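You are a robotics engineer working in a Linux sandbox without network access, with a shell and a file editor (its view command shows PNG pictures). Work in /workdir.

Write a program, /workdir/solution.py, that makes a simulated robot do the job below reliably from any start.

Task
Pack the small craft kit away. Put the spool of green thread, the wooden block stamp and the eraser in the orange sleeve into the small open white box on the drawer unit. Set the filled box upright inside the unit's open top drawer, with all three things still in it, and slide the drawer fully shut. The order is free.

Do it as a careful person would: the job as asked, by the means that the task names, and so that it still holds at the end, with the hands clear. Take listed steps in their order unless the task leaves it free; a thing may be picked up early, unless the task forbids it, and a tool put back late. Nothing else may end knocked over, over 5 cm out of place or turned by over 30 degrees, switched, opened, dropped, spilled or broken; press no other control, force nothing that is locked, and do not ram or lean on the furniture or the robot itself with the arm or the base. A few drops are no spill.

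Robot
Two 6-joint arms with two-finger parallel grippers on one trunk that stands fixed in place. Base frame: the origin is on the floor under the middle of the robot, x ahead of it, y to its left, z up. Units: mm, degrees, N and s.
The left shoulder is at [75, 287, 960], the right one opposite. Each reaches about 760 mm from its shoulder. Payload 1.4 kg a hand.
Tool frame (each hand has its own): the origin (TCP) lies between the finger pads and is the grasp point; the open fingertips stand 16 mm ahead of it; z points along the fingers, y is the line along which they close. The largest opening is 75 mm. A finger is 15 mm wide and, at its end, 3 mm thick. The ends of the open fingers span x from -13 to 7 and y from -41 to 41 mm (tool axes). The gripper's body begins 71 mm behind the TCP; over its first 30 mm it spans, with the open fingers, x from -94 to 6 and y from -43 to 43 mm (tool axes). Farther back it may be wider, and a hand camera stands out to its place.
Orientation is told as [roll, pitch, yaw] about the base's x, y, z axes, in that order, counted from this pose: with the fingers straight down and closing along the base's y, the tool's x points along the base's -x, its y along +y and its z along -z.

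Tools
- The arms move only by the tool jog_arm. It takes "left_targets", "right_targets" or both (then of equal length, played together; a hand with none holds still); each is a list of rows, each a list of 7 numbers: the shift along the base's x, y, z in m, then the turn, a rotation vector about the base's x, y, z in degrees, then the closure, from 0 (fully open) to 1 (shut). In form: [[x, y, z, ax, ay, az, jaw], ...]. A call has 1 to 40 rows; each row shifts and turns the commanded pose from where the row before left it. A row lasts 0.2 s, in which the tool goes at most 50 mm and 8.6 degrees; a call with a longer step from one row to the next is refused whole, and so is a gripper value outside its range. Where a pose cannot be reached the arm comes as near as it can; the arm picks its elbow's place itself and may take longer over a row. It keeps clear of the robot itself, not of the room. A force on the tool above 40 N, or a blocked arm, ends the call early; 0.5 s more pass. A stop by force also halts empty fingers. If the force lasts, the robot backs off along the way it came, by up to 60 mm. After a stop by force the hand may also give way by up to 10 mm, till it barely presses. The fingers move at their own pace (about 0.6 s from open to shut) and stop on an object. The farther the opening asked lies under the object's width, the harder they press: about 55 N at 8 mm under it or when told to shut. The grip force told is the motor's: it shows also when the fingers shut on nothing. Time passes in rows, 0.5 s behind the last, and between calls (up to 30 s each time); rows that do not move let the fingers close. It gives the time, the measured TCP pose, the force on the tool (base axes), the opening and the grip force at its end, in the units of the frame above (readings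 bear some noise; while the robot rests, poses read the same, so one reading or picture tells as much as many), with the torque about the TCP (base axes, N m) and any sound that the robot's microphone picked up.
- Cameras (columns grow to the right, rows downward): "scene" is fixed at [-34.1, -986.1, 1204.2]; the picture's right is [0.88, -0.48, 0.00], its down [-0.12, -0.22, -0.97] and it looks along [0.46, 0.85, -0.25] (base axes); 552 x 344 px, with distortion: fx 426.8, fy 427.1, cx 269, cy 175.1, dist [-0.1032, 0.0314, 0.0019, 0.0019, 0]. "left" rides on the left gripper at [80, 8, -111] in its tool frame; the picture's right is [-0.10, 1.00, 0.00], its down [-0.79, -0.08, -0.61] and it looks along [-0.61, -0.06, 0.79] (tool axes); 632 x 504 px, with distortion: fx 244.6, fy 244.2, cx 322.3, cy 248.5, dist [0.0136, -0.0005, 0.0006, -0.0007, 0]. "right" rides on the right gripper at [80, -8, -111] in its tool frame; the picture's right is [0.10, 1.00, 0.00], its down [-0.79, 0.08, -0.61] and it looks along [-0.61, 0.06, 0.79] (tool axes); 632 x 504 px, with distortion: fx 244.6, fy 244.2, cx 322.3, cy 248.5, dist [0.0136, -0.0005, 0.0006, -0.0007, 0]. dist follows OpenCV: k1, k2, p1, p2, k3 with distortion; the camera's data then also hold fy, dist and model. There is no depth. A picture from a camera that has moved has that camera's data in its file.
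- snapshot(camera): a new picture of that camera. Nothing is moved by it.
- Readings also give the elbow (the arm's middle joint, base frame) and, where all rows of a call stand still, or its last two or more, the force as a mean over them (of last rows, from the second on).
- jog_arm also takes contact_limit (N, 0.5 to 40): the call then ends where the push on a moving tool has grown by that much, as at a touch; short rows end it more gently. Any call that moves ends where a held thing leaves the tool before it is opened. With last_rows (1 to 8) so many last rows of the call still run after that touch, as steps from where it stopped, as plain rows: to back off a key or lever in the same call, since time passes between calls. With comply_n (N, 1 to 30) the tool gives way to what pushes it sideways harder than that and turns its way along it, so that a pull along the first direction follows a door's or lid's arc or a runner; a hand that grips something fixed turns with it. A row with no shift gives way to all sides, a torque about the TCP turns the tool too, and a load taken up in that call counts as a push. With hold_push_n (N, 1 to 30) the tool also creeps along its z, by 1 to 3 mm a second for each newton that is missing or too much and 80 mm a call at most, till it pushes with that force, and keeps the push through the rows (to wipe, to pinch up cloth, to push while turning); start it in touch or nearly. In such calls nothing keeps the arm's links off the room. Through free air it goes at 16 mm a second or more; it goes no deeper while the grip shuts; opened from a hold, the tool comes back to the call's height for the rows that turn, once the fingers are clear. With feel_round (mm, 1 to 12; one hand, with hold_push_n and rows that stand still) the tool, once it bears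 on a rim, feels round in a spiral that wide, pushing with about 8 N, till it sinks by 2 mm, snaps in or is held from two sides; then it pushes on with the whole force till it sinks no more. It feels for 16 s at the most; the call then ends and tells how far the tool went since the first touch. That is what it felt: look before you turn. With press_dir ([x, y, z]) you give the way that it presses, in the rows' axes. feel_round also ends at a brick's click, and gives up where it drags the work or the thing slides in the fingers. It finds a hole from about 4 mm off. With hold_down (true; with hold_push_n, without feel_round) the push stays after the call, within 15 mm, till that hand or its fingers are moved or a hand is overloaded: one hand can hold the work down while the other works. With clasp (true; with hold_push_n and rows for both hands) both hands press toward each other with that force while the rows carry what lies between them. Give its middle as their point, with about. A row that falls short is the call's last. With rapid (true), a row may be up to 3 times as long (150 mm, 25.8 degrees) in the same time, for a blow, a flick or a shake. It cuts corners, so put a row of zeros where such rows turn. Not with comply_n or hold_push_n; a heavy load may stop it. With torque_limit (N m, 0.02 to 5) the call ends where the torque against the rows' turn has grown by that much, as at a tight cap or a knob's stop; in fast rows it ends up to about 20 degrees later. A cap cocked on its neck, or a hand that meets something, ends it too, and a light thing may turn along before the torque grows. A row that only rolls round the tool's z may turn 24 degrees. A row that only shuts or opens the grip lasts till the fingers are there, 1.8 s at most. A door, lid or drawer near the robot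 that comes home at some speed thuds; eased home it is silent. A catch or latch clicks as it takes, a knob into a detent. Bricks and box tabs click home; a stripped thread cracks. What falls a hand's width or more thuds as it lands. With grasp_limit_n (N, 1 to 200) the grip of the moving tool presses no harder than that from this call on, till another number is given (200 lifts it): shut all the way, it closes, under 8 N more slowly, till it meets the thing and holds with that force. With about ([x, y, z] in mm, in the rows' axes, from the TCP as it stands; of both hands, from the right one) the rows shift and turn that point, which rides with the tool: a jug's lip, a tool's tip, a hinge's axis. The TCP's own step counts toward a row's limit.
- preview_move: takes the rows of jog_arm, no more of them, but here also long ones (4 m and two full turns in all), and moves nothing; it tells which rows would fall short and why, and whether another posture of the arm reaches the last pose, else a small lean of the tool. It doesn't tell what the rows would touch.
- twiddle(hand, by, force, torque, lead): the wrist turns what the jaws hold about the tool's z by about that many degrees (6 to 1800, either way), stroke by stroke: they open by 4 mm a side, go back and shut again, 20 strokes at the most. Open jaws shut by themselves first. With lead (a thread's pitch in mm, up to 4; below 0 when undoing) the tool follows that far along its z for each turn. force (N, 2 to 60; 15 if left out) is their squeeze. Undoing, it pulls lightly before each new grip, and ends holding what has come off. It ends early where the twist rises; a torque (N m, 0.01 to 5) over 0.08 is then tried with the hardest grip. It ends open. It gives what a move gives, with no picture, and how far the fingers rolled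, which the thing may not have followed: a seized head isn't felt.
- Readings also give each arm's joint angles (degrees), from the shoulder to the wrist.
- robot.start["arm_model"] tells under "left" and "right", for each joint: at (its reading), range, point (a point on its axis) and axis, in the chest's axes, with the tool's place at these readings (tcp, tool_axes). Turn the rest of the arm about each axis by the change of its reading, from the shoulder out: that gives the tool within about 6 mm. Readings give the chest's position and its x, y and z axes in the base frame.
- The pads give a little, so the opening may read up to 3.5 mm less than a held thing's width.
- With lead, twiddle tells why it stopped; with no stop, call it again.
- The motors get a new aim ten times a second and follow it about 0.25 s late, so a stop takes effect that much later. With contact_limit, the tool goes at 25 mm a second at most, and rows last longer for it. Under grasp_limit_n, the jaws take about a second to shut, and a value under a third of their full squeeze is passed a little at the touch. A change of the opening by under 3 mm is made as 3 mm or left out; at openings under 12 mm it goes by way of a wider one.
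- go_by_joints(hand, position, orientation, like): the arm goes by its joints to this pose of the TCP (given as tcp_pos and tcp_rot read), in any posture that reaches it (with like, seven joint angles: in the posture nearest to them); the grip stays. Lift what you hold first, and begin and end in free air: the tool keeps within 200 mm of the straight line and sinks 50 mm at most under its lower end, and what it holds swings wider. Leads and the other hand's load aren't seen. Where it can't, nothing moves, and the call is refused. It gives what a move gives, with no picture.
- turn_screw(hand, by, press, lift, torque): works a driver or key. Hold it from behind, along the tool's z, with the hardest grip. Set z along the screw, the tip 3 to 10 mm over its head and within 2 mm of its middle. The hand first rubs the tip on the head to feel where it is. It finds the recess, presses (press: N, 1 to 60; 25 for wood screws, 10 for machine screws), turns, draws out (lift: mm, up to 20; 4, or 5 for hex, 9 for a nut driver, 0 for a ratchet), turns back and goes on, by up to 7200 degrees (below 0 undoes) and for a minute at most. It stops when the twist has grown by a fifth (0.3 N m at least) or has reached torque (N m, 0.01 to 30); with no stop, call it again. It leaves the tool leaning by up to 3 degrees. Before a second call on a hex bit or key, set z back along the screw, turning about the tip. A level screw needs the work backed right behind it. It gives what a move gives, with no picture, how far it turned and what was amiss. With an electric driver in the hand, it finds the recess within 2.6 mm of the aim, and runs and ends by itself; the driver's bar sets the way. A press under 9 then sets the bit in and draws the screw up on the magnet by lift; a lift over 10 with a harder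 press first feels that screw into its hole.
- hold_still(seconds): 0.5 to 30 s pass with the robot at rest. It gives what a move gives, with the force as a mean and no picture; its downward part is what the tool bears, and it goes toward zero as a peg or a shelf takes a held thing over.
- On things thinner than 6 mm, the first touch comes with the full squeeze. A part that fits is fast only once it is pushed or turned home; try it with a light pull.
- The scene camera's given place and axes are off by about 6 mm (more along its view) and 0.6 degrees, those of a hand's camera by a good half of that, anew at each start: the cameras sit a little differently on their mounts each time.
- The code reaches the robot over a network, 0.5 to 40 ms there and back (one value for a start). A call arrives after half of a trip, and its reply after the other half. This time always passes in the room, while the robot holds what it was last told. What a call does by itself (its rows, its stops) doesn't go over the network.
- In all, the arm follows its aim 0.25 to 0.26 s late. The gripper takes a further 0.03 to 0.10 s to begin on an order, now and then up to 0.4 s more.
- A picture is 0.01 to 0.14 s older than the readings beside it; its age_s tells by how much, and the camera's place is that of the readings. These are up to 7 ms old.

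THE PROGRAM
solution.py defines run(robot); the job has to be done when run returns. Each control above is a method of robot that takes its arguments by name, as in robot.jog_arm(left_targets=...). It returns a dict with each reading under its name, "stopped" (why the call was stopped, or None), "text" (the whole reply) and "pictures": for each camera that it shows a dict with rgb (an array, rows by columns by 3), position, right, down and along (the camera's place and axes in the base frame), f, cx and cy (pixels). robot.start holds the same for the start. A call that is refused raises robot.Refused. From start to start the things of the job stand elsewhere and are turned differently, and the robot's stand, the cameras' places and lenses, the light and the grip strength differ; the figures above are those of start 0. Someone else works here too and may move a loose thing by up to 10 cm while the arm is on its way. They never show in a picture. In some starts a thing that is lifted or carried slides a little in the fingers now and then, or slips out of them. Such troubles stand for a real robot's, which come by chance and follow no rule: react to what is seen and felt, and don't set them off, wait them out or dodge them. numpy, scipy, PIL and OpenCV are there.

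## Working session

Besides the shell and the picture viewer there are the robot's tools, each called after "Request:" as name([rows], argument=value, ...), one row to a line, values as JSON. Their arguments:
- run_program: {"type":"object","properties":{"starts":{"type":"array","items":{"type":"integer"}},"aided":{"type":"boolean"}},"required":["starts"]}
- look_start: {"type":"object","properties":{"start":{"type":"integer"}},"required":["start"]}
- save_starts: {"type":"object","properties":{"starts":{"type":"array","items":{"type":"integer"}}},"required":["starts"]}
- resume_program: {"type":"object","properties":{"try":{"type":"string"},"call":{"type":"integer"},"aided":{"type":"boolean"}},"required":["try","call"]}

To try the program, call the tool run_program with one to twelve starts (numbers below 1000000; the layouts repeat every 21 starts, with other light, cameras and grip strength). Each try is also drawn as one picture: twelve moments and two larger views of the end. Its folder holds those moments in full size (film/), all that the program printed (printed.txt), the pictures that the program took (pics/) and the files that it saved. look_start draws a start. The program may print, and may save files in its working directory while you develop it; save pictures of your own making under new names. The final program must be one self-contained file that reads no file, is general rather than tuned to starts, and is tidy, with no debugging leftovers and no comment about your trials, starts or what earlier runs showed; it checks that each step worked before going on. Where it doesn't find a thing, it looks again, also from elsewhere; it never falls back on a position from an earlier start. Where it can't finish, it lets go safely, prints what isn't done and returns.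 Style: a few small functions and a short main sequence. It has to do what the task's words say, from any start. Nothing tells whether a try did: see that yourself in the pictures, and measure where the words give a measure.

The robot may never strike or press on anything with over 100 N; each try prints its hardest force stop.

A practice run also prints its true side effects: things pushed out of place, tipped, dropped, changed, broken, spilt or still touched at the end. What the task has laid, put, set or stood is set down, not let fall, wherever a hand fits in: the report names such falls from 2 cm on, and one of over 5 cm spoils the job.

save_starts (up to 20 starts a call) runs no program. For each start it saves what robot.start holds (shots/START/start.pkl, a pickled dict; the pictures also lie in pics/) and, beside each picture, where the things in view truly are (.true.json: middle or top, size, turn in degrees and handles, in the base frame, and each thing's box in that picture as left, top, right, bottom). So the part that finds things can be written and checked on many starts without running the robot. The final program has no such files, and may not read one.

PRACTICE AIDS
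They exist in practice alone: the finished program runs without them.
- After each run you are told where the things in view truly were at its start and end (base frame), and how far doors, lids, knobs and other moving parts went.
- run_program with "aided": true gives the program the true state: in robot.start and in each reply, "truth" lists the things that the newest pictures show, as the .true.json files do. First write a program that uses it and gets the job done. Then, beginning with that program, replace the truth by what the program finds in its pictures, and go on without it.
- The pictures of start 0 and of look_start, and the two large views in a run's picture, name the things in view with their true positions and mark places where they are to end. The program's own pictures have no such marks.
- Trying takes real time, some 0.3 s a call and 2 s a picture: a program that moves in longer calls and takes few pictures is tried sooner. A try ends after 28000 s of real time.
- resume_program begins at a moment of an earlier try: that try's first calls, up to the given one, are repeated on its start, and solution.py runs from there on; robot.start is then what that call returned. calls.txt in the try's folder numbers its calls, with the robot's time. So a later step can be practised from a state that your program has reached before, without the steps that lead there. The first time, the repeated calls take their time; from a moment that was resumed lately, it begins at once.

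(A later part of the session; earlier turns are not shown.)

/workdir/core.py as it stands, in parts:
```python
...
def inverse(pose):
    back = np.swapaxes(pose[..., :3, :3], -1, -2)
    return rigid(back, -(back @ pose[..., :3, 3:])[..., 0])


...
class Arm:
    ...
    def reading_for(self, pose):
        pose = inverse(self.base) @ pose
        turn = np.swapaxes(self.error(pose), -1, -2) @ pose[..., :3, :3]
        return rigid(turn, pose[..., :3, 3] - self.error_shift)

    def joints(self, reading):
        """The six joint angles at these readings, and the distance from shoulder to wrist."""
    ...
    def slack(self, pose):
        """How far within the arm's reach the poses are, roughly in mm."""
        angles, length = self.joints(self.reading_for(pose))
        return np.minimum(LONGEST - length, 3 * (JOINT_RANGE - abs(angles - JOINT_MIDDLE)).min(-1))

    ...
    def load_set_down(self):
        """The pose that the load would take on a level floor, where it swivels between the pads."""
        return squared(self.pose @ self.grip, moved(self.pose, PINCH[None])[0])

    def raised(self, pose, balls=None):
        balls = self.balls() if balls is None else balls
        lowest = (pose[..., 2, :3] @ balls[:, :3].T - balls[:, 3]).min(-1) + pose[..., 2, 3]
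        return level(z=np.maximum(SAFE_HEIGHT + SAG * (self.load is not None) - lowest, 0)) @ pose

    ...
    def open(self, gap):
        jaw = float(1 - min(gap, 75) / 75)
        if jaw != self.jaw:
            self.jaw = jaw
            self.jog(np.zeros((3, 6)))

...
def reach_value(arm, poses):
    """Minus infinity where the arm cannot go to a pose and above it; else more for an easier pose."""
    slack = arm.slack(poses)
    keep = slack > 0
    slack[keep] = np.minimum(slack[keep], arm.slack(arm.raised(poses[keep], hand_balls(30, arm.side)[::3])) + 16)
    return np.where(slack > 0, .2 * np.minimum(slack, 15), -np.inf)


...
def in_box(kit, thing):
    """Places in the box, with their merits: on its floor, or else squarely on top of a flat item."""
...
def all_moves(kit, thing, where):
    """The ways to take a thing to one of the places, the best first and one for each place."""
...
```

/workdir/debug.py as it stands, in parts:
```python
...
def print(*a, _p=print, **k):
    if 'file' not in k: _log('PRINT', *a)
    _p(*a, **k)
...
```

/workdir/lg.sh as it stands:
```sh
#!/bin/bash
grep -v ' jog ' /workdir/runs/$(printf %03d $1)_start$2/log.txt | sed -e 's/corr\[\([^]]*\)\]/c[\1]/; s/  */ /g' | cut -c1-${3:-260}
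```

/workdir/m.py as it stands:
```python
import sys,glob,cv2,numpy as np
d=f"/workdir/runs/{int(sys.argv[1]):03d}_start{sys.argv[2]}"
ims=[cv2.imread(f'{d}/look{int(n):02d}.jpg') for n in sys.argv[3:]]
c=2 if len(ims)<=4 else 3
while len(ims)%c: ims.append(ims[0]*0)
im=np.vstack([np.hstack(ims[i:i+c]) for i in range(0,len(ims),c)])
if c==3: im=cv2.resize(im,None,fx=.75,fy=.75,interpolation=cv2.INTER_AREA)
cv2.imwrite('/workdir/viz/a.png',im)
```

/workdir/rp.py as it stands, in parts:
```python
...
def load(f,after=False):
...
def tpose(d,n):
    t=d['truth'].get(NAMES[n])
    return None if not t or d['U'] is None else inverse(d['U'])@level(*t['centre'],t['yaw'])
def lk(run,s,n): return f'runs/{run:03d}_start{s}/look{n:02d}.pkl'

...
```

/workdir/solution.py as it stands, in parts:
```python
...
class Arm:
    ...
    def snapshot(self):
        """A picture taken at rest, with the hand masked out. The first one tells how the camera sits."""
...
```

View /workdir/viz/a.png

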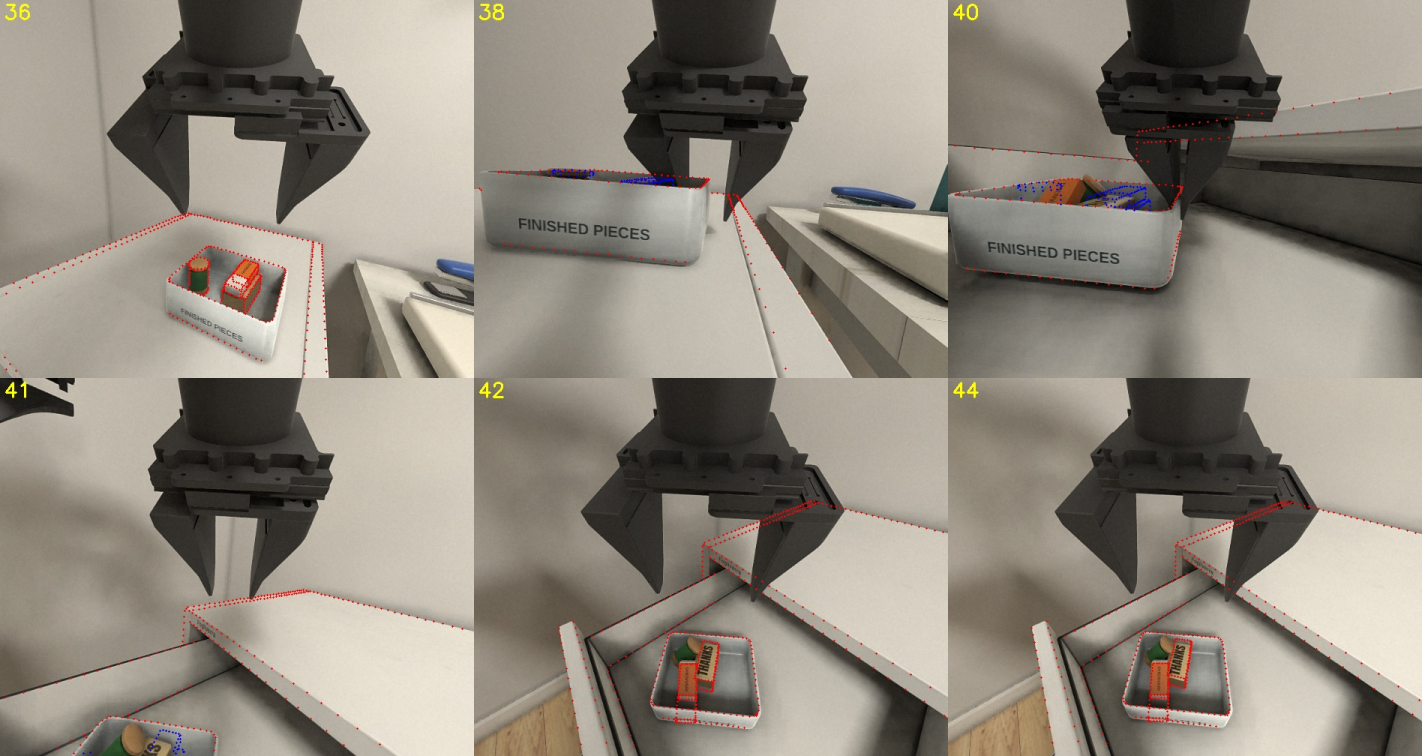

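```bash
cd /workdir && sed -n '/LOOK 37 /,/LOOK 40 /p' runs/019_start163/log.txt | sed -E 's/  +/ /g' | cut -c1-330; python - <<'E'
import sys; sys.path.insert(0,'/workdir')
from rp import *
for n in (36,37,38,39,40,42):
    d=pickle.load(open(lk(19,163,n),'rb')); B=tpose(d,'box')
    print(n,[(x,None if tpose(d,x) is None else (inverse(B)@tpose(d,x))[:3,3].round()) for x in ('stamp','eraser','spool')], B[:3,3].round(), d['truth']['storage box'])
E
```

```text
[ 314| 519] LOOK 37 r (150,-147,79 t45 h1) corr[-0.3 0.4 -1.7 -0.1 0.3 -0.2] box+[8 7 8](153,-84,23 y90)e(6,1,1 y-1) sta+[7 10 4](166,-98,17 y176)e(3,-1,-0 y-0) era+[7 10 10](168,-95,36 y176)e(7,1,-1 y0) spo+[8 9 6](151,-35,24 y2)e(5,2,-1 y0) dr-240
[ 317| 521] #227 jog r n2 d[ -5.3 2.5 -24.1] r1 -> [ 677.6 -127. 833. ] F[-11.8 -3.9 1.1] gap 30.6 
[ 317| 521] lower to (148,-147,58 t45 h0) left [ 0.2 -0.4 3. 0.1 -0.2 -0.1]
[ 318| 522] #228 jog r n2 d[ 0.9 -4.2 -22. ] r0 -> [ 678.7 -127.9 815.9] F[2.8 1. 1.5] gap 30.6 
[ 318| 523] #229 jog r n1 d[-2.1 4.9 -5. ] r1 -> [ 676.6 -126.5 807.9] F[-2. -1.5 1. ] gap 30.6 
[ 318| 523] lower to (148,-147,33 t45 h0) left [ 1.2 -0.9 3.1 0.1 -0.4 -0.1]
[ 319| 525] LOOK 38 r (145,-148,30 t45 h0) corr[-1.9 -2. -0.2 -0. -0.2 -0.2] box+[8 7 7](156,-83,23 y90)e(9,2,1 y-1) sta-(169,-97,17 y176)e(6,-0,-0 y-0) era-(170,-95,36 y176)e(9,1,-1 y-0) spo-(154,-34,24 y1)e(8,3,-1 y0) dr-240
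[ 321| 527] #232 jog r n1 d[ 6.5 -2.3 5. ] r0 -> [ 682.3 -126.9 810.2] F[-15.8 -5.1 1.8] gap 30.6 
[ 322| 527] #233 jog r n1 d[ 2.5 6.5 11.4] r1 -> [ 683. -122.8 811.5] F[-0.3 -0.8 1.1] gap 30.6 
[ 323| 528] #234 jog r n1 d[-0.8 -4.7 3.6] r1 -> [ 682.1 -125.7 810.1] F[-6.7 -1.4 -1.1] gap 30.6 
[ 324| 529] #235 jog r n3 d[0. 0. 0.] r0 -> [ 681. -126. 809.6] F[-1.7 -0.1 0.6] gap 2.4 
[ 326| 532] #236 jog r n6 d[ 0.1 0. 30.9] r0 -> [ 673.6 -129.3 822.3] F[ 9.3 3.6 -3.8] gap 2.4 
[ 327| 534] #237 jog r n4 d[-7.2 -2.3 73.7] r0 -> [ 669.5 -131.9 903.9] F[-5.1 -1.7 -1.9] gap 2.4 
[ 330| 540] #238 jog r n14 d[-209.7 151.4 -20.7] r45 -> [464.3 15.4 887.9] F[ 3.5 3.5 -1.4] gap 2.4 
[ 331| 543] LOOK 39 r (-67,-9,111 t43 h45) corr[ 0.4 -2.8 1.1 0.3 -0.4 -0.1] box+[9 8 7](-111,39,93 y134)e(-0,1,3 y0) sta-(-92,39,87 y40)e(9,-14,1 y4) era-(-93,41,107 y40)e(49,-2,11 y-11) spo-(-147,73,94 y46)e(-29,-11,-2 y0) dr-240
[ 333| 546] #241 jog r n1 d[-0.7 5.4 -7.3] r2 -> [462.8 19.7 889.5] F[-6.5 -6. -1. ] gap 2.4 
[ 337| 552] #242 jog r n18 d[ 3.7 1. -164.9] r1 -> [463.1 19.9 724.5] F[-2.1 -1.1 0.4] gap 2.4 
[ 337| 552] lower to (-67,-3,-54 t43 h45) left [ 1.6 1.8 -1. 0.4 0.1 0.1]
[ 338| 554] #243 jog r n2 d[ 1.8 0.9 -26. ] r1 -> [464.1 21.1 698.6] F[-5.8 -3.3 2.7] gap 2.4 
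[ 338| 554] lower to (-67,-3,-79 t43 h45) left [ 0.6 0.6 -0.1 -0. -0.1 -0. ]
[ 339| 559] LOOK 40 r (-68,-3,-79 t43 h45) corr[-0.4 0.5 0.1 0. -0.4 -0. ] box+[8 7 7](-112,44,-96 y134)e(1,-0,1 y-1) sta-(-92,43,-102 y39)e(11,-16,0 y2) era-(-93,45,-82 y40)e(51,-3,10 y-12) spo-(-147,78,-96 y45)e(-30,-9,-5 y0) dr-240
36 [('stamp', array([12., 16., -5.])), ('eraser', array([11., 14., 15.])), ('spool', array([-48.,  -0.,   3.]))] [147. -85.  22.] {'name': 'storage box', 'centre': [678.0, -65.0, 802.0], 'size': [130.0, 100.0, 45.0], 'yaw': -89.0, 'tilt': 0, 'foot_top_z': [780.0, 825.0]}
37 [('stamp', array([12., 16., -5.])), ('eraser', array([11., 14., 15.])), ('spool', array([-48.,  -0.,   3.]))] [147. -85.  22.] {'name': 'storage box', 'centre': [678.0, -65.0, 802.0], 'size': [130.0, 100.0, 45.0], 'yaw': -89.0, 'tilt': 0, 'foot_top_z': [780.0, 825.0]}
38 [('stamp', array([12., 16., -5.])), ('eraser', array([11., 14., 15.])), ('spool', array([-48.,  -0.,   3.]))] [147. -85.  22.] {'name': 'storage box', 'centre': [678.0, -65.0, 802.0], 'size': [130.0, 100.0, 45.0], 'yaw': -89.0, 'tilt': 0, 'foot_top_z': [780.0, 825.0]}
39 [('stamp', array([-4., 18., -4.])), ('eraser', array([-25., -19.,   6.])), ('spool', array([-38.,  27.,   6.]))] [-111.   38.   90.] {'name': 'storage box', 'centre': [420.0, 58.0, 870.0], 'size': [130.0, 100.0, 45.0], 'yaw': -46.0, 'tilt': 2, 'foot_top_z': [846.0, 895.0]}
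40 [('stamp', array([-4., 18., -5.])), ('eraser', array([-25., -19.,   5.])), ('spool', array([-33.,  28.,   6.]))] [-113.   44.  -97.] {'name': 'storage box', 'centre': [418.0, 64.0, 683.0], 'size': [130.0, 100.0, 45.0], 'yaw': -45.0, 'tilt': 2, 'foot_top_z': [658.0, 707.0]}
42 [('stamp', array([-4., 17., -5.])), ('eraser', array([-25., -19.,   7.])), ('spool', array([-33.,  28.,   6.]))] [-111.   47. -109.] {'name': 'storage box', 'centre': [420.0, 67.0, 671.0], 'size': [130.0, 100.0, 45.0], 'yaw': -43.0, 'tilt': 0, 'foot_top_z': [649.0, 694.0]}
```

```bash
cd /workdir && cat /tmp/exp_head.py; sed -n '233,240p' runs/019_start163/calls.txt | cut -c1-400; ls runs/019_start163 | grep -v look
```

```text
import numpy as np
from scipy.spatial.transform import Rotation as R
def show(robot,tag):
    r=robot.snapshot(camera='left'); tr=r['truth']; tr=tr['things'] if isinstance(tr,dict) and 'things' in tr else tr
    tr={t['name']:t for t in tr} if isinstance(tr,list) else tr
    b=np.array(tr['storage box']['centre'])
    print(tag,'box',b.round(1),tr['storage box']['yaw'],*[(n[:7],(np.array(tr[n]['centre'])-b).round(1).tolist()) for n in('thread spool','wood block stamp','eraser') if n in tr])
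def rows(robot,step,jaw,n,**k): return robot.jog_arm(left_targets=[[*map(float,step),jaw]]*n,**k)
Z=[0]*6
233 321.8 s jog_arm
234 322.6 s jog_arm
235 323.9 s jog_arm
236 325.6 s jog_arm
237 326.9 s jog_arm
238 330.3 s jog_arm
239 331.3 s hold_still
240 331.3 s snapshot
calls.txt
film
film.png
log.txt
pics
printed.txt
solution.py
```

```bash
cd /workdir && cat > /tmp/exp_head.py <<'E'
import numpy as np
from scipy.spatial.transform import Rotation as R
H='right'
def show(robot,tag):
    r=robot.snapshot(camera=H); tr=r['truth']; tr=tr['things'] if isinstance(tr,dict) and 'things' in tr else tr
    tr={t['name']:t for t in tr} if isinstance(tr,list) else tr
    B=tr['storage box']; b=np.array(B['centre']); M=R.from_euler('z',B['yaw'],degrees=True).as_matrix()
    print(tag,r[H+'_tcp_pos'],'box',b.round(1),B['yaw'],B['tilt'],B['foot_top_z'],*[(n[:3],((np.array(tr[n]['centre'])-b)@M).round().tolist()) for n in('thread spool','wood block stamp','eraser') if n in tr])
def rows(robot,step,jaw,n,**k): return robot.jog_arm(**{H+'_targets':[[*map(float,step),jaw]]*n},**k)
Z=[0]*6
E
cat /tmp/exp_head.py - > solution.py <<'E'
def run(robot):
    show(robot,'after slow')
    rows(robot,[-.0018,-.0006,.0184,0,0,0],1,4); show(robot,'fast')
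    rows(robot,[-.015,.0108,-.0015,0,0,3.2],1,14); show(robot,'travel')
E
```

```text
(no output)
```

Request:
resume_program(try="019_start163", call=236, aided=true)

```text
start 163: the program crashed; ended at 326 s after 1 calls; force stops 0; side effects: keepsake box is still touched; picture: runs/020_start163/film.png
truly, at the start (base frame, mm): thread spool middle [733.0, -36.0, 801.0], turned -72.0 degrees; storage box middle [588.0, 46.0, 802.0], turned -91.0 degrees; wood block stamp middle [626.0, -112.0, 793.0], turned -71.0 degrees; eraser middle [684.0, 82.0, 786.0], turned -100.0 degrees; top craft drawer unit drawer inside top [491.0, 20.0, 649.0], turned -90.0 degrees; top craft drawer unit drawer middle [408.0, 20.0, 680.0], slid to 240.0 (shut 0.0, open 335.0); punch plunger middle [409.0, -330.0, 800.0], slid to -0.0 (shut 0.0, open 16.0); punch lever middle [441.0, -330.0, 808.0], turned to -9.0 degrees (shut -9.0, open 2.0); orange card strip middle [425.0, -540.0, 760.0], its own corners [[357.0, -569.0, 760.0], [497.0, -556.0, 760.0], [493.0, -512.0, 760.0], [353.0, -524.0, 760.0]], 100% lying open; circle punch middle [441.0, -330.0, 784.0], turned -90.0 degrees; press crank middle [599.0, -485.0, 863.0], turned to 0.0 degrees (shut 0.0, open 360.0); brown kraft card middle [435.0, -665.0, 760.0], its own corners [[358.0, -714.0, 760.0], [506.0, -721.0, 760.0], [512.0, -617.0, 760.0], [364.0, -609.0, 760.0]], 100% lying open
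truly, at the end (base frame, mm): thread spool middle [670.0, -19.0, 815.0], turned 67.0 degrees; storage box middle [671.0, -66.0, 813.0], turned -90.0 degrees; eraser middle [685.0, -78.0, 826.0], turned 176.0 degrees; top craft drawer unit drawer inside top [491.0, 20.0, 649.0], turned -90.0 degrees; top craft drawer unit drawer middle [408.0, 20.0, 680.0], slid to 240.0 (shut 0.0, open 335.0); circle punch middle [441.0, -330.0, 784.0], turned -90.0 degrees; second craft drawer unit drawer middle [648.0, 20.0, 557.0], slid to 0.0 (shut 0.0, open 335.0); punch lever middle [441.0, -330.0, 808.0], turned to -9.0 degrees (shut -9.0, open 2.0); punch plunger middle [409.0, -330.0, 800.0], slid to -0.0 (shut 0.0, open 16.0); press roller middle [725.0, -485.0, 831.0], turned to 0.0 degrees (shut 0.0, open 360.0); embossing press middle [725.0, -485.0, 819.0], turned -90.0 degrees; press crank middle [599.0, -485.0, 863.0], turned to 0.0 degrees (shut 0.0, open 360.0); stapler arm middle [900.0, -422.0, 801.0], turned to -0.0 degrees (shut 0.0, open 9.0); stapler middle [900.0, -420.0, 776.0], turned -86.0 degrees
truly, parts that move: top craft drawer unit drawer slides from 0 (shut) to 335 (open) mm: 240 at the start, 240 to 240 on the way, 240 at the end; punch plunger slides from 0 (shut) to 16 (open) mm: -0 at the start, -0 to -0 on the way, -0 at the end; punch lever turns from -9 (shut) to 2 (open) degrees: -9 at the start, -9 to -9 on the way, -9 at the end; press crank turns from 0 (shut) to 360 (open) degrees: 0 at the start, 0 to 0 on the way, 0 at the end; second craft drawer unit drawer slides from 0 (shut) to 335 (open) mm: 0 at the start, 0 to 0 on the way, 0 at the end; third craft drawer unit drawer slides from 0 (shut) to 335 (open) mm: 0 at the start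, 0 to 0 on the way, 0 at the end; stapler arm turns from 0 (shut) to 9 (open) degrees: -0 at the start, -0 to -0 on the way, -0 at the end; press roller turns from 0 (shut) to 360 (open) degrees: 0 at the start, 0 to 0 on the way, 0 at the end
Traceback (most recent call last):
  File "solution.py", line 12, in run
    show(robot,'after slow')
    ~~~~^^^^^^^^^^^^^^^^^^^^
  File "solution.py", line 8, in show
    print(tag,r[H+'_tcp_pos'],'box',b.round(1),B['yaw'],B['tilt'],B['foot_top_z'],*[(n[:3],((np.array(tr[n]['centre'])-b)@M).round().tolist()) for n in('thread spool','wood block stamp','eraser') if n in tr])
              ~^^^^^^^^^^^^^^
KeyError: 'right_tcp_pos'
```

```bash
cd /workdir && sed -i "s/r\[H+'_tcp_pos'\],//" /tmp/exp_head.py && cat /tmp/exp_head.py - > solution.py <<'E'
def run(robot):
    show(robot,'after slow')
    rows(robot,[-.0018,-.0006,.0184,0,0,0],1,4); show(robot,'fast')
    rows(robot,[-.015,.0108,-.0015,0,0,3.2],1,14); show(robot,'travel')
E
```

```text
(no output)
```

Request:
resume_program(try="019_start163", call=236, aided=true)

```text
start 163: the program ran to its end; ended at 330 s after 5 calls; force stops 0; side effects: keepsake box is still touched; picture: runs/021_start163/film.png
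truly, at the start (base frame, mm): thread spool middle [733.0, -36.0, 801.0], turned -72.0 degrees; storage box middle [588.0, 46.0, 802.0], turned -91.0 degrees; wood block stamp middle [626.0, -112.0, 793.0], turned -71.0 degrees; eraser middle [684.0, 82.0, 786.0], turned -100.0 degrees; top craft drawer unit drawer inside top [491.0, 20.0, 649.0], turned -90.0 degrees; top craft drawer unit drawer middle [408.0, 20.0, 680.0], slid to 240.0 (shut 0.0, open 335.0); punch plunger middle [409.0, -330.0, 800.0], slid to -0.0 (shut 0.0, open 16.0); punch lever middle [441.0, -330.0, 808.0], turned to -9.0 degrees (shut -9.0, open 2.0); orange card strip middle [425.0, -540.0, 760.0], its own corners [[357.0, -569.0, 760.0], [497.0, -556.0, 760.0], [493.0, -512.0, 760.0], [353.0, -524.0, 760.0]], 100% lying open; circle punch middle [441.0, -330.0, 784.0], turned -90.0 degrees; press crank middle [599.0, -485.0, 863.0], turned to 0.0 degrees (shut 0.0, open 360.0); brown kraft card middle [435.0, -665.0, 760.0], its own corners [[358.0, -714.0, 760.0], [506.0, -721.0, 760.0], [512.0, -617.0, 760.0], [364.0, -609.0, 760.0]], 100% lying open
truly, at the end (base frame, mm): storage box middle [419.0, 59.0, 877.0], turned -46.0 degrees; wood block stamp middle [422.0, 68.0, 871.0], turned 47.0 degrees; eraser middle [409.0, 52.0, 891.0], turned -142.0 degrees; top craft drawer unit drawer inside top [491.0, 20.0, 649.0], turned -90.0 degrees; top craft drawer unit drawer middle [408.0, 20.0, 680.0], slid to 240.0 (shut 0.0, open 335.0); punch lever middle [441.0, -330.0, 808.0], turned to -9.0 degrees (shut -9.0, open 2.0); punch plunger middle [409.0, -330.0, 800.0], slid to -0.0 (shut 0.0, open 16.0); circle punch middle [441.0, -330.0, 784.0], turned -90.0 degrees; second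 craft drawer unit drawer middle [648.0, 20.0, 557.0], slid to 0.0 (shut 0.0, open 335.0)
truly, parts that move: top craft drawer unit drawer slides from 0 (shut) to 335 (open) mm: 240 at the start, 240 to 240 on the way, 240 at the end; punch plunger slides from 0 (shut) to 16 (open) mm: -0 at the start, -0 to -0 on the way, -0 at the end; punch lever turns from -9 (shut) to 2 (open) degrees: -9 at the start, -9 to -9 on the way, -9 at the end; press crank turns from 0 (shut) to 360 (open) degrees: 0 at the start, 0 to 0 on the way, 0 at the end; second craft drawer unit drawer slides from 0 (shut) to 335 (open) mm: 0 at the start, 0 to 0 on the way, 0 at the end; press roller turns from 0 (shut) to 360 (open) degrees: 0 at the start, 0 to 0 on the way, 0 at the end; stapler arm turns from 0 (shut) to 9 (open) degrees: -0 at the start, -0 to -0 on the way, -0 at the end; third craft drawer unit drawer slides from 0 (shut) to 335 (open) mm: 0 at the start, 0 to 0 on the way, 0 at the end
after slow box [671. -66. 813.] -90.0 3 [787.0, 839.0] ('thr', [-47.0, -1.0, 2.0]) ('era', [12.0, 14.0, 13.0])
fast box [668. -67. 898.] -90.0 1 [875.0, 922.0] ('woo', [-5.0, 9.0, -5.0]) ('era', [-2.0, -12.0, 15.0])
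travel box [419.  59. 877.] -46.0 1 [853.0, 900.0] ('woo', [-4.0, 8.0, -6.0]) ('era', [-2.0, -12.0, 14.0])
```

```bash
cd /workdir && cat /tmp/exp_head.py - > solution.py <<'E'
def run(robot):
    rows(robot,[-.0008,-.0003,.008,0,0,0],1,9); show(robot,'up 8')
    rows(robot,[.0008,.0003,-.008,0,0,0],1,7); show(robot,'down 8')
    rows(robot,[0,0,.008,0,0,0],1,2); show(robot,'up a bit')
    rows(robot,[-.0018,-.0006,.0184,0,0,0],1,4); show(robot,'fast')
    rows(robot,[.0018,.0006,-.0184,0,0,0],1,4); show(robot,'fast down')
    rows(robot,[-.0018,-.0006,.0184,0,0,0],1,4); show(robot,'fast')
    rows(robot,[.0018,.0006,-.0184,0,0,0],1,4); show(robot,'fast down')
    rows(robot,[0,0,.035,0,0,0],1,2); show(robot,'very fast')
E
```

```text
(no output)
```

Request:
resume_program(try="019_start163", call=236, aided=true)

```text
start 163: the program ran to its end; ended at 337 s after 16 calls; force stops 0; side effects: none; picture: runs/022_start163/film.png
truly, at the start (base frame, mm): thread spool middle [733.0, -36.0, 801.0], turned -72.0 degrees; storage box middle [588.0, 46.0, 802.0], turned -91.0 degrees; wood block stamp middle [626.0, -112.0, 793.0], turned -71.0 degrees; eraser middle [684.0, 82.0, 786.0], turned -100.0 degrees; top craft drawer unit drawer inside top [491.0, 20.0, 649.0], turned -90.0 degrees; top craft drawer unit drawer middle [408.0, 20.0, 680.0], slid to 240.0 (shut 0.0, open 335.0); punch plunger middle [409.0, -330.0, 800.0], slid to -0.0 (shut 0.0, open 16.0); punch lever middle [441.0, -330.0, 808.0], turned to -9.0 degrees (shut -9.0, open 2.0); orange card strip middle [425.0, -540.0, 760.0], its own corners [[357.0, -569.0, 760.0], [497.0, -556.0, 760.0], [493.0, -512.0, 760.0], [353.0, -524.0, 760.0]], 100% lying open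; circle punch middle [441.0, -330.0, 784.0], turned -90.0 degrees; press crank middle [599.0, -485.0, 863.0], turned to 0.0 degrees (shut 0.0, open 360.0); brown kraft card middle [435.0, -665.0, 760.0], its own corners [[358.0, -714.0, 760.0], [506.0, -721.0, 760.0], [512.0, -617.0, 760.0], [364.0, -609.0, 760.0]], 100% lying open
truly, at the end (base frame, mm): thread spool middle [681.0, -22.0, 805.0], turned 71.0 degrees; storage box middle [673.0, -69.0, 802.0], turned -91.0 degrees; wood block stamp middle [688.0, -82.0, 797.0], turned -6.0 degrees; eraser middle [688.0, -76.0, 817.0], turned 174.0 degrees; top craft drawer unit drawer inside top [491.0, 20.0, 649.0], turned -90.0 degrees; top craft drawer unit drawer middle [408.0, 20.0, 680.0], slid to 240.0 (shut 0.0, open 335.0); punch lever middle [441.0, -330.0, 808.0], turned to -9.0 degrees (shut -9.0, open 2.0); circle punch middle [441.0, -330.0, 784.0], turned -90.0 degrees; punch plunger middle [409.0, -330.0, 800.0], slid to -0.0 (shut 0.0, open 16.0); press roller middle [725.0, -485.0, 831.0], turned to 0.0 degrees (shut 0.0, open 360.0); second craft drawer unit drawer middle [648.0, 20.0, 557.0], slid to 0.0 (shut 0.0, open 335.0); press crank middle [599.0, -485.0, 863.0], turned to 0.0 degrees (shut 0.0, open 360.0); embossing press middle [725.0, -485.0, 819.0], turned -90.0 degrees; stapler arm middle [900.0, -422.0, 801.0], turned to -0.0 degrees (shut 0.0, open 9.0); stapler middle [900.0, -420.0, 776.0], turned -86.0 degrees
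truly, parts that move: top craft drawer unit drawer slides from 0 (shut) to 335 (open) mm: 240 at the start, 240 to 240 on the way, 240 at the end; punch plunger slides from 0 (shut) to 16 (open) mm: -0 at the start, -0 to -0 on the way, -0 at the end; punch lever turns from -9 (shut) to 2 (open) degrees: -9 at the start, -9 to -9 on the way, -9 at the end; press crank turns from 0 (shut) to 360 (open) degrees: 0 at the start, 0 to 0 on the way, 0 at the end; second craft drawer unit drawer slides from 0 (shut) to 335 (open) mm: 0 at the start, 0 to 0 on the way, 0 at the end; press roller turns from 0 (shut) to 360 (open) degrees: 0 at the start, 0 to 0 on the way, 0 at the end; stapler arm turns from 0 (shut) to 9 (open) degrees: -0 at the start, -0 to -0 on the way, -0 at the end; third craft drawer unit drawer slides from 0 (shut) to 335 (open) mm: 0 at the start, 0 to 0 on the way, 0 at the end
up 8 box [673. -68. 802.] -92.0 0 [780.0, 825.0] ('thr', [-47.0, 6.0, 3.0]) ('woo', [12.0, 15.0, -5.0]) ('era', [7.0, 15.0, 15.0])
down 8 box [673. -69. 802.] -91.0 0 [780.0, 825.0] ('thr', [-47.0, 7.0, 3.0]) ('woo', [13.0, 15.0, -5.0]) ('era', [7.0, 15.0, 15.0])
up a bit box [673. -69. 802.] -91.0 0 [780.0, 825.0] ('thr', [-47.0, 7.0, 3.0]) ('woo', [13.0, 15.0, -5.0]) ('era', [7.0, 15.0, 15.0])
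fast box [673. -69. 802.] -91.0 0 [780.0, 825.0] ('thr', [-47.0, 7.0, 3.0]) ('woo', [13.0, 15.0, -5.0]) ('era', [7.0, 15.0, 15.0])
fast down box [673. -69. 802.] -91.0 0 [780.0, 825.0] ('thr', [-47.0, 7.0, 3.0]) ('woo', [13.0, 15.0, -5.0]) ('era', [7.0, 15.0, 15.0])
fast box [673. -69. 802.] -91.0 0 [780.0, 825.0] ('thr', [-47.0, 7.0, 3.0]) ('woo', [13.0, 15.0, -5.0]) ('era', [7.0, 15.0, 15.0])
fast down box [673. -69. 802.] -91.0 0 [780.0, 825.0] ('thr', [-47.0, 7.0, 3.0]) ('woo', [13.0, 15.0, -5.0]) ('era', [7.0, 15.0, 15.0])
very fast box [673. -69. 802.] -91.0 0 [780.0, 825.0] ('thr', [-47.0, 7.0, 3.0]) ('woo', [13.0, 15.0, -5.0]) ('era', [7.0, 15.0, 15.0])
```

```bash
cd /workdir && ./lg.sh 19 158 330 | sed -n '/LOOK 26 /,/LOOK 35 /p' | sed -E 's/ c\[[^]]*\]//; s/ spo.*//' ; ./lg.sh 19 154 330 | grep -E 'LOOK (3[6-9]|40|4[7-9]|5[0-2]) |CARRY box' | sed -E 's/ c\[[^]]*\]//; s/ sta.*//'; python - <<'E'
import cv2,numpy as np
ims=[cv2.imread(f'/workdir/runs/019_start{s}/look{n:02d}.jpg') for s,n in((158,28),(158,29),(158,33),(154,39),(154,49),(154,50))]
im=np.vstack([np.hstack(ims[i:i+3]) for i in (0,3)]); cv2.imwrite('/workdir/viz/a.png',cv2.resize(im,None,fx=.75,fy=.75,interpolation=cv2.INTER_AREA))
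E
```

```text
[ 201| 343] LOOK 26 r (94,-136,85 t49 h-33) box+[9 8 7](71,-115,22 y150)e(0,-0,0 y0) sta+[8 9 7](56,-106,17 y150)e(1,-2,-0 y-0) era-(159,120,6 y175)e(1,2,0 y-0)
[ 201| 343] CARRY eraser in_box left from (153,120,15 t50 h-5) w22 gap50 g-1 to (47,-101,45 t50 h-30) v-2 c10
[ 213| 359] LOOK 27 l (-31,98,209 t38 h-27) box+[7 6 9](74,-116,22 y151)e(3,-1,0 y1) sta+[7 9 7](60,-106,17 y150)e(5,-2,-0 y-0) era+[8 9 10](160,119,6 y174)e(2,1,0 y-1)
[ 220| 368] LOOK 28 l (152,117,78 t50 h-7) box-(74,-116,22 y151)e(3,-1,0 y1) sta-(60,-106,17 y150)e(5,-2,-0 y-0) era+[8 9 10](160,120,6 y176)e(2,2,0 y1)
[ 223| 371] lower to (154,121,40 t50 h-4) left [-0.6 -1.3 -2.3 0.1 0.1 -0.3]
[ 224| 373] lower to (154,121,15 t50 h-4) left [-1.4 1.7 -2.7 0.2 0.6 0.3]
[ 225| 377] LOOK 29 l (155,120,16 t51 h-4) box-(74,-116,22 y151)e(3,-1,0 y1) sta-(60,-106,17 y150)e(5,-2,-0 y-0) era+[8 7 10](159,119,6 y176)e(1,1,0 y1)
[ 231| 384] PRINT Starting afresh: no room for the eraser
[ 234| 392] LOOK 30 l (154,121,92 t50 h-4) box-(74,-116,22 y151)e(3,-1,0 y1) sta-(60,-106,17 y150)e(5,-2,-0 y-0) era+[7 6 5](157,121,80 y178)e(-1,2,0 y1)
[ 238| 398] lower to (155,119,15 t50 h-4) left [ 0.3 0.5 -0.9 0. 0.2 0.3]
[ 253| 419] LOOK 31 r (54,-122,155 t26 h16) box+[8 7 7](72,-114,22 y150)e(1,1,0 y0) sta+[8 10 10](57,-104,17 y149)e(2,-0,-0 y-1) era+[8 10 10](162,119,6 y176)e(3,1,0 y0)
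[ 253| 419] CARRY eraser in_box left from (156,119,15 t50 h-4) w22 gap50 g-4 to (49,-99,45 t50 h-31) v-7 c10
[ 268| 437] LOOK 32 l (159,117,78 t51 h-4) box-(72,-114,22 y150)e(1,1,0 y0) sta-(57,-104,17 y149)e(2,-0,-0 y-1) era+[7 9 10](160,119,6 y177)e(1,1,0 y1)
[ 271| 441] lower to (154,120,40 t50 h-3) left [-0. 0. 1.9 0. -0.1 0.1]
[ 272| 442] lower to (154,120,15 t50 h-3) left [-1.5 0.4 -2.7 0. 0.4 -0.1]
[ 273| 445] LOOK 33 l (156,119,16 t51 h-3) box-(72,-114,22 y150)e(1,1,0 y0) sta-(57,-104,17 y149)e(2,-0,-0 y-1) era+[7 6 10](159,120,6 y179)e(0,2,0 y3)
[ 280| 455] PRINT Starting afresh: no room for the eraser
[ 283| 461] LOOK 34 l (152,120,90 t50 h-1) box-(72,-114,22 y150)e(1,1,0 y0) sta-(57,-104,17 y149)e(2,-0,-0 y-1) era+[8 7 5](160,119,79 y180)e(3,1,-1 y1)
[ 287| 467] lower to (154,121,16 t50 h-1) left [ 1.8 1.2 1. -0.1 -0.2 0.2]
[ 301| 485] LOOK 35 r (45,-123,154 t25 h16) box+[9 8 8](72,-114,22 y150)e(1,1,0 y0) sta+[9 10 10](57,-104,17 y149)e(2,0,-0 y-1) era+[8 10 10](160,119,6 y179)e(3,1,0 y-0)
[ 31| 72] CARRY box nearer right from (68,-64,31 t60 h-6) w3 gap31 g-2 to (67,-32,31 t60 h0) v-24 c28
[ 296| 496] CARRY box nearer right from (71,-31,31 t60 h1) w3 gap31 g-4 to (67,-99,31 t60 h-0) v-18 c10
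[ 312| 513] LOOK 36 r (78,-32,88 t59 h0) box+[8 7 8](82,13,22 y1)e(8,-3,0 y-0)
[ 319| 520] LOOK 37 r (74,-33,31 t60 h1) box+[7 6 8](82,14,22 y1)e(8,-2,0 y-0)
[ 331| 538] LOOK 38 r (73,-97,115 t62 h0) box+[8 7 6](79,-49,106 y180)e(7,-2,5 y-1)
[ 337| 549] LOOK 39 r (65,-99,47 t62 h0) box+[8 7 7](71,-51,41 y0 L14)e(5,-2,15 y-1)
[ 346| 565] LOOK 40 r (67,-100,96 t61 h0) box+[7 6 8](79,-49,23 y0)e(2,-2,1 y0)
[ 386| 621] CARRY box in_drawer right from (47,-1,32 t55 h14) w3 gap42 g-10 to (-137,29,-99 t55 h90) v-10 c17
[ 391| 627] LOOK 47 r (46,-5,80 t54 h14) box+[9 8 8](81,-46,23 y1)e(4,1,1 y1)
[ 396| 634] LOOK 48 r (51,-1,29 t54 h14) box+[8 7 6](83,-47,23 y0)e(6,-0,1 y0)
[ 410| 660] LOOK 49 r (-137,32,116 t51 h90) box+[9 8 6](-88,66,116 y91)e(2,9,15 y2)
[ 423| 682] LOOK 50 r (-138,26,-89 t53 h90) box+[8 7 7](-88,60,-87 y89)e(2,6,15 y0)
[ 432| 702] LOOK 51 r (-149,10,64 t48 h89) box-[4 3 5](-88,60,-108 y90)e(8,30,0 y-3)
[ 443| 716] LOOK 52 r (-120,17,73 t23 h32) box+[9 8 7](-94,31,-108 y93)e(2,1,0 y-0)
```

View /workdir/viz/a.png

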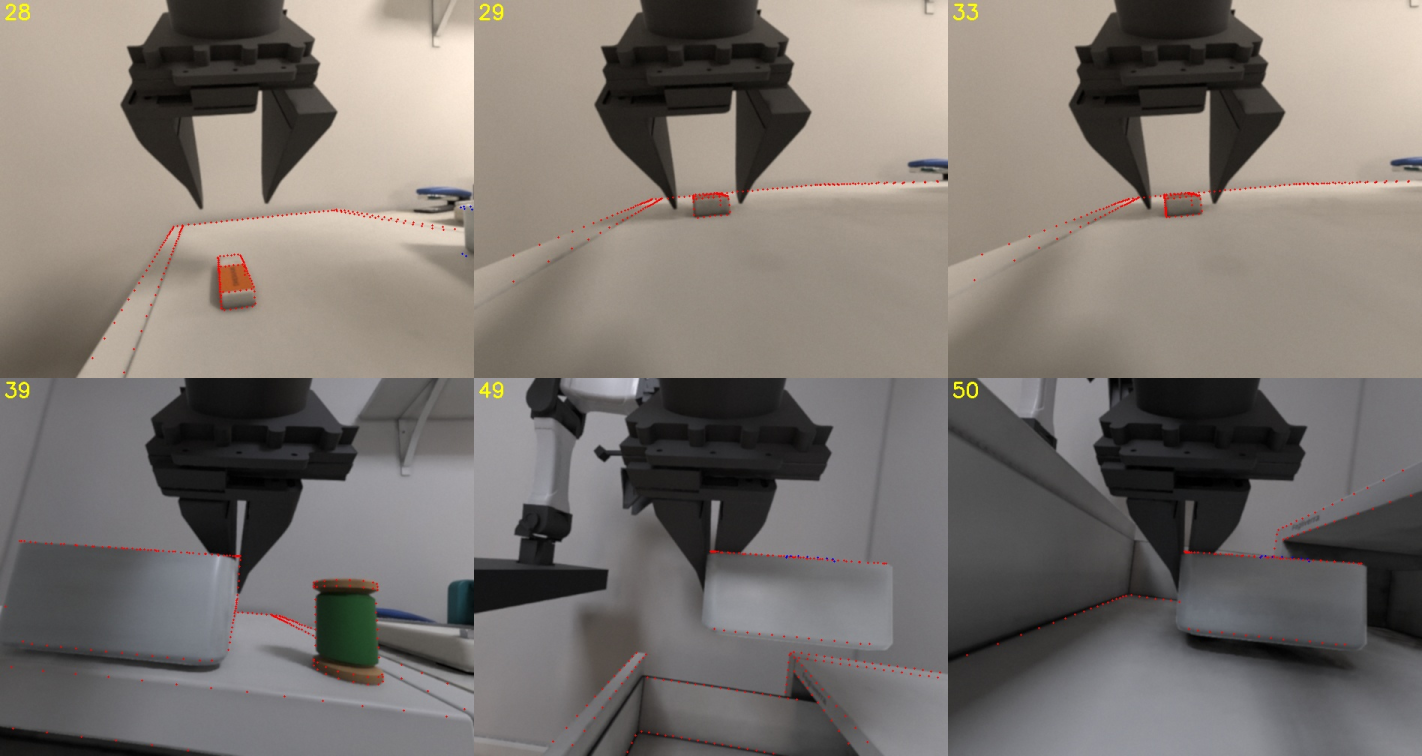

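```bash
cd /workdir && sed -n '/LOOK 49 /,/LOOK 52 /p' runs/019_start154/log.txt | sed -E 's/  +/ /g; s/ sta.*//' | cut -c1-200; python - <<'E'
import sys; sys.path.insert(0,'/workdir')
from rp import *
for n in (38,39,40,48,49,50,51,52):
    d=pickle.load(open(lk(19,154,n),'rb')); print(n,tpose(d,'box')[:3,3].round(),d['truth']['storage box'])
E
python m.py 19 154 50 51
```

```text
[ 410| 660] LOOK 49 r (-137,32,116 t51 h90) corr[-1.4 3.4 4.5 1.3 -0.8 -0.4] box+[9 8 6](-88,66,116 y91)e(2,9,15 y2)
[ 412| 663] #288 jog r n2 d[ -0.1 -6.9 -14.1] r1 -> [491.7 -4.1 873.7] F[0.1 0.2 0. ] gap 2.3 
[ 416| 670] #289 jog r n18 d[ 0.8 -0.7 -166.8] r1 -> [487.5 -8. 703. ] F[-4.2 -0.5 1.4] gap 2.3 
[ 416| 670] lower to (-137,26,-67 t51 h89) left [ 4.9 2.4 1.1 0.3 -0.7 0.4]
[ 417| 671] #290 jog r n1 d[3. 1.4 0.2] r1 -> [494.2 -5.6 705. ] F[-6.1 -1. 0.7] gap 2.3 
[ 418| 673] #291 jog r n2 d[ -2. 3.5 -25. ] r1 -> [492.3 -2.1 682.7] F[-6.6 -2.9 3.4] gap 2.3 
[ 419| 674] #292 jog r n1 d[ 1.1 -8.3 -5.4] r2 -> [494.4 -3.7 682.4] F[-6.1 -2.1 2.4] gap 2.3 
[ 420| 675] #293 jog r n1 d[-5.1 0.3 -4.5] r1 -> [493.3 -2.3 682.6] F[-0.5 -1.6 1.3] gap 2.3 
[ 420| 675] lower to (-137,26,-92 t51 h89) left [-1. -3.3 -3.5 -0.7 0.2 -0.4]
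[ 420| 676] #294 jog r n1 d[ 0.8 -5.9 -3.5] r1 -> [494.5 -3.7 682.1] F[-1.1 0.2 2.2] gap 2.3 
[ 421| 677] #295 jog r n1 d[-6.1 -0.3 -3.7] r2 -> [493.9 -3.5 681.7] F[-4.1 -0.7 4.8] gap 2.3 
[ 422| 678] #296 jog r n1 d[-1.4 -2. -2.4] r1 -> [493.5 -3.2 681.6] F[-0.2 -0.5 2.2] gap 2.3 
[ 423| 682] LOOK 50 r (-138,26,-89 t53 h90) corr[-2.1 -2.5 0.7 0.9 -0.4 0.1] box+[8 7 7](-88,60,-87 y89)e(2,6,15 y0)
[ 425| 686] #299 jog r n1 d[ 4.4 -0.5 0.1] r1 -> [495. -3.7 681.4] F[-5.4 0.7 4.7] gap 2.3 
[ 426| 688] #300 jog r n1 d[ 1.1 0.8 -12.8] r0 -> [499.8 2. 677.7] F[-3.7 -1.5 5.6] gap 2.3 
[ 426| 689] #301 jog r n1 d[ -9.9 -9.5 -13.9] r3 -> [499.7 1.7 677.1] F[-1. 2.1 7.4] gap 2.3 
[ 427| 691] #302 jog r n1 d[-7.4 -3.2 -9.2] r2 -> [498.8 3.2 675.6] F[-5.5 -1.9 8.3] gap 2.3 
[ 427| 691] lower to (-138,26,-102 t53 h91) left [-4.8 -6.9 -7.9 -1.7 1.1 -0.9]
[ 429| 693] #303 jog r n3 d[0. 0. 0.] r0 -> [498.6 -9.5 658.9] F[-2.1 0.3 6. ] gap 30.2 
[ 431| 696] #304 jog r n10 d[ 7. 3.2 213.7] r2 -> [480.4 -23.4 836.1] F[-5.7 -2.6 -0.9] gap 30.2 
[ 432| 702] LOOK 51 r (-149,10,64 t48 h89) corr[ 2.4 3.5 -2. -0. 0.4 -0.4] box-[4 3 5](-88,60,-108 y90)e(8,30,0 y-3)
[ 436| 705] #307 jog r n2 d[-0. -0.7 22.8] r0 -> [480.4 -24.2 858. ] F[ 0.5 0.2 -1.3] gap 30.2 
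[ 437| 706] #308 jog r n3 d[0. 0. 0.] r0 -> [480.2 -24.1 859.4] F[ 3.2 0.3 -1.8] gap 75.0 
[ 442| 710] #309 jog r n20 d[ 26.2 11.7 -20.7] r61 -> [510.3 -13.1 851.4] F[2.9 1.1 0.9] gap 75.0 
[ 443| 716] LOOK 52 r (-120,17,73 t23 h32) corr[-0.9 -2.4 -5.9 -0.6 1.2 0.3] box+[9 8 7](-94,31,-108 y93)e(2,1,0 y-0)
38 [ 72. -47. 101.] {'name': 'storage box', 'centre': [703.0, -77.0, 881.0], 'size': [130.0, 100.0, 45.0], 'yaw': 1.0, 'tilt': 2, 'foot_top_z': [857.0, 905.0]}
39 [ 66. -49.  26.] {'name': 'storage box', 'centre': [697.0, -79.0, 806.0], 'size': [130.0, 100.0, 45.0], 'yaw': 1.0, 'tilt': 1, 'foot_top_z': [782.0, 830.0]}
40 [ 77. -47.  22.] {'name': 'storage box', 'centre': [708.0, -77.0, 802.0], 'size': [130.0, 100.0, 45.0], 'yaw': 0.0, 'tilt': 0, 'foot_top_z': [780.0, 825.0]}
48 [ 77. -47.  22.] {'name': 'storage box', 'centre': [708.0, -77.0, 802.0], 'size': [130.0, 100.0, 45.0], 'yaw': 0.0, 'tilt': 0, 'foot_top_z': [780.0, 825.0]}
49 [-90.  57. 101.] {'name': 'storage box', 'centre': [541.0, 27.0, 881.0], 'size': [130.0, 100.0, 45.0], 'yaw': 89.0, 'tilt': 6, 'foot_top_z': [850.0, 911.0]}
50 [ -90.   54. -102.] {'name': 'storage box', 'centre': [541.0, 24.0, 678.0], 'size': [130.0, 100.0, 45.0], 'yaw': 89.0, 'tilt': 5, 'foot_top_z': [649.0, 708.0]}
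51 [ -96.   30. -109.] {'name': 'storage box', 'centre': [535.0, 0.0, 671.0], 'size': [130.0, 100.0, 45.0], 'yaw': 93.0, 'tilt': 0, 'foot_top_z': [649.0, 694.0]}
52 [ -96.   30. -109.] {'name': 'storage box', 'centre': [535.0, 0.0, 671.0], 'size': [130.0, 100.0, 45.0], 'yaw': 93.0, 'tilt': 0, 'foot_top_z': [649.0, 694.0]}
```

View /workdir/viz/a.png

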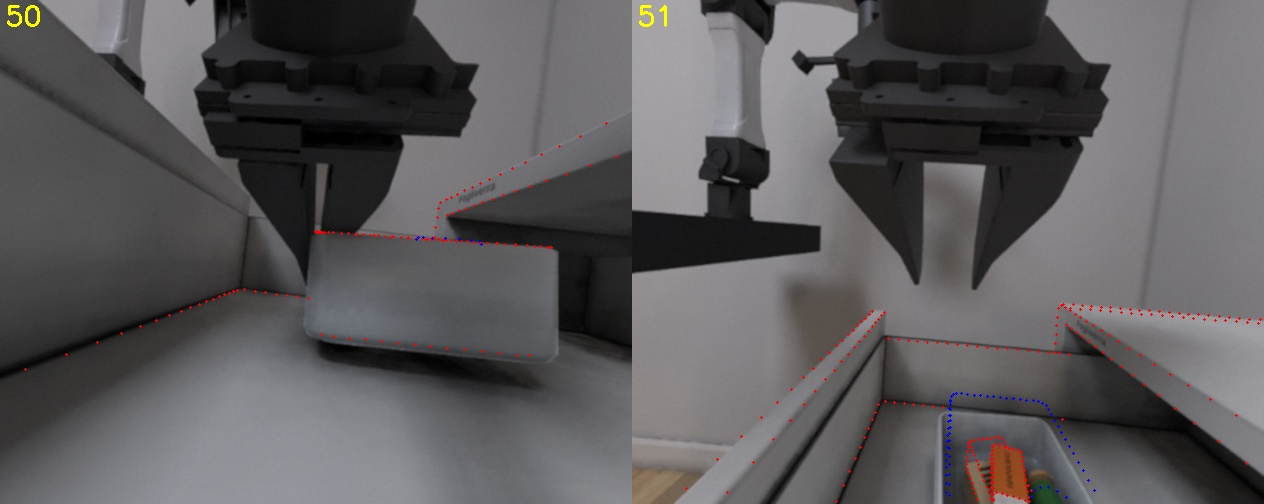

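```bash
cd /workdir && cat > /tmp/t.py <<'E'
import sys; sys.path.insert(0,'/workdir')
from rp import *
for n in (26,30,34):
    k,arm,d=load(lk(19,158,n),n==26); arm=k.arms[0]
    poses,merit=in_box(k,k.eraser)
    if n==26:
        m=all_moves(k,k.eraser,in_box)[0]; g=m.grasp.grip; print(len(all_moves(k,k.eraser,in_box)),m.value,arm.slack(m.tool[None]),arm.slack(arm.raised(m.tool[None])),arm.joints(arm.reading_for(m.tool)))
    else: g=inverse(arm.pose)@arm.load_set_down()
    tools=poses@inverse(g); s=arm.slack(tools); top=poses[:,2,3]>25
    print(n,g[:3,3].round(1),arm.error_shift.round(1),'stack',np.sort(s[top])[::-1][:5].round(1),'floor',np.sort(s[~top])[::-1][:5].round(1), reach_value(arm,tools[top]).max())
E
python /tmp/t.py
```

```text
9 -1.84075366472252 [13.65] [9.28] (array([-41.54,  68.26,  31.89,  30.47,  -9.1 ,  -7.72]), np.float64(496.3537683236126))
26 [ 2.8  0.  10. ] [0. 0. 0.] stack [16.1 13.7 13.6 12.2  9.8] floor [] 3.0
30 [4.  0.3 9.7] [-6.7  9.2 -6.2] stack [ 5.4  3.3  2.7  1.5 -0.6] floor [] 1.0840867772446814
34 [ 3.9 -0.2 11. ] [-6.6 10.9 -6.3] stack [7.5 5.6 4.6 3.6 1.7] floor [] 1.5066814050943322
```

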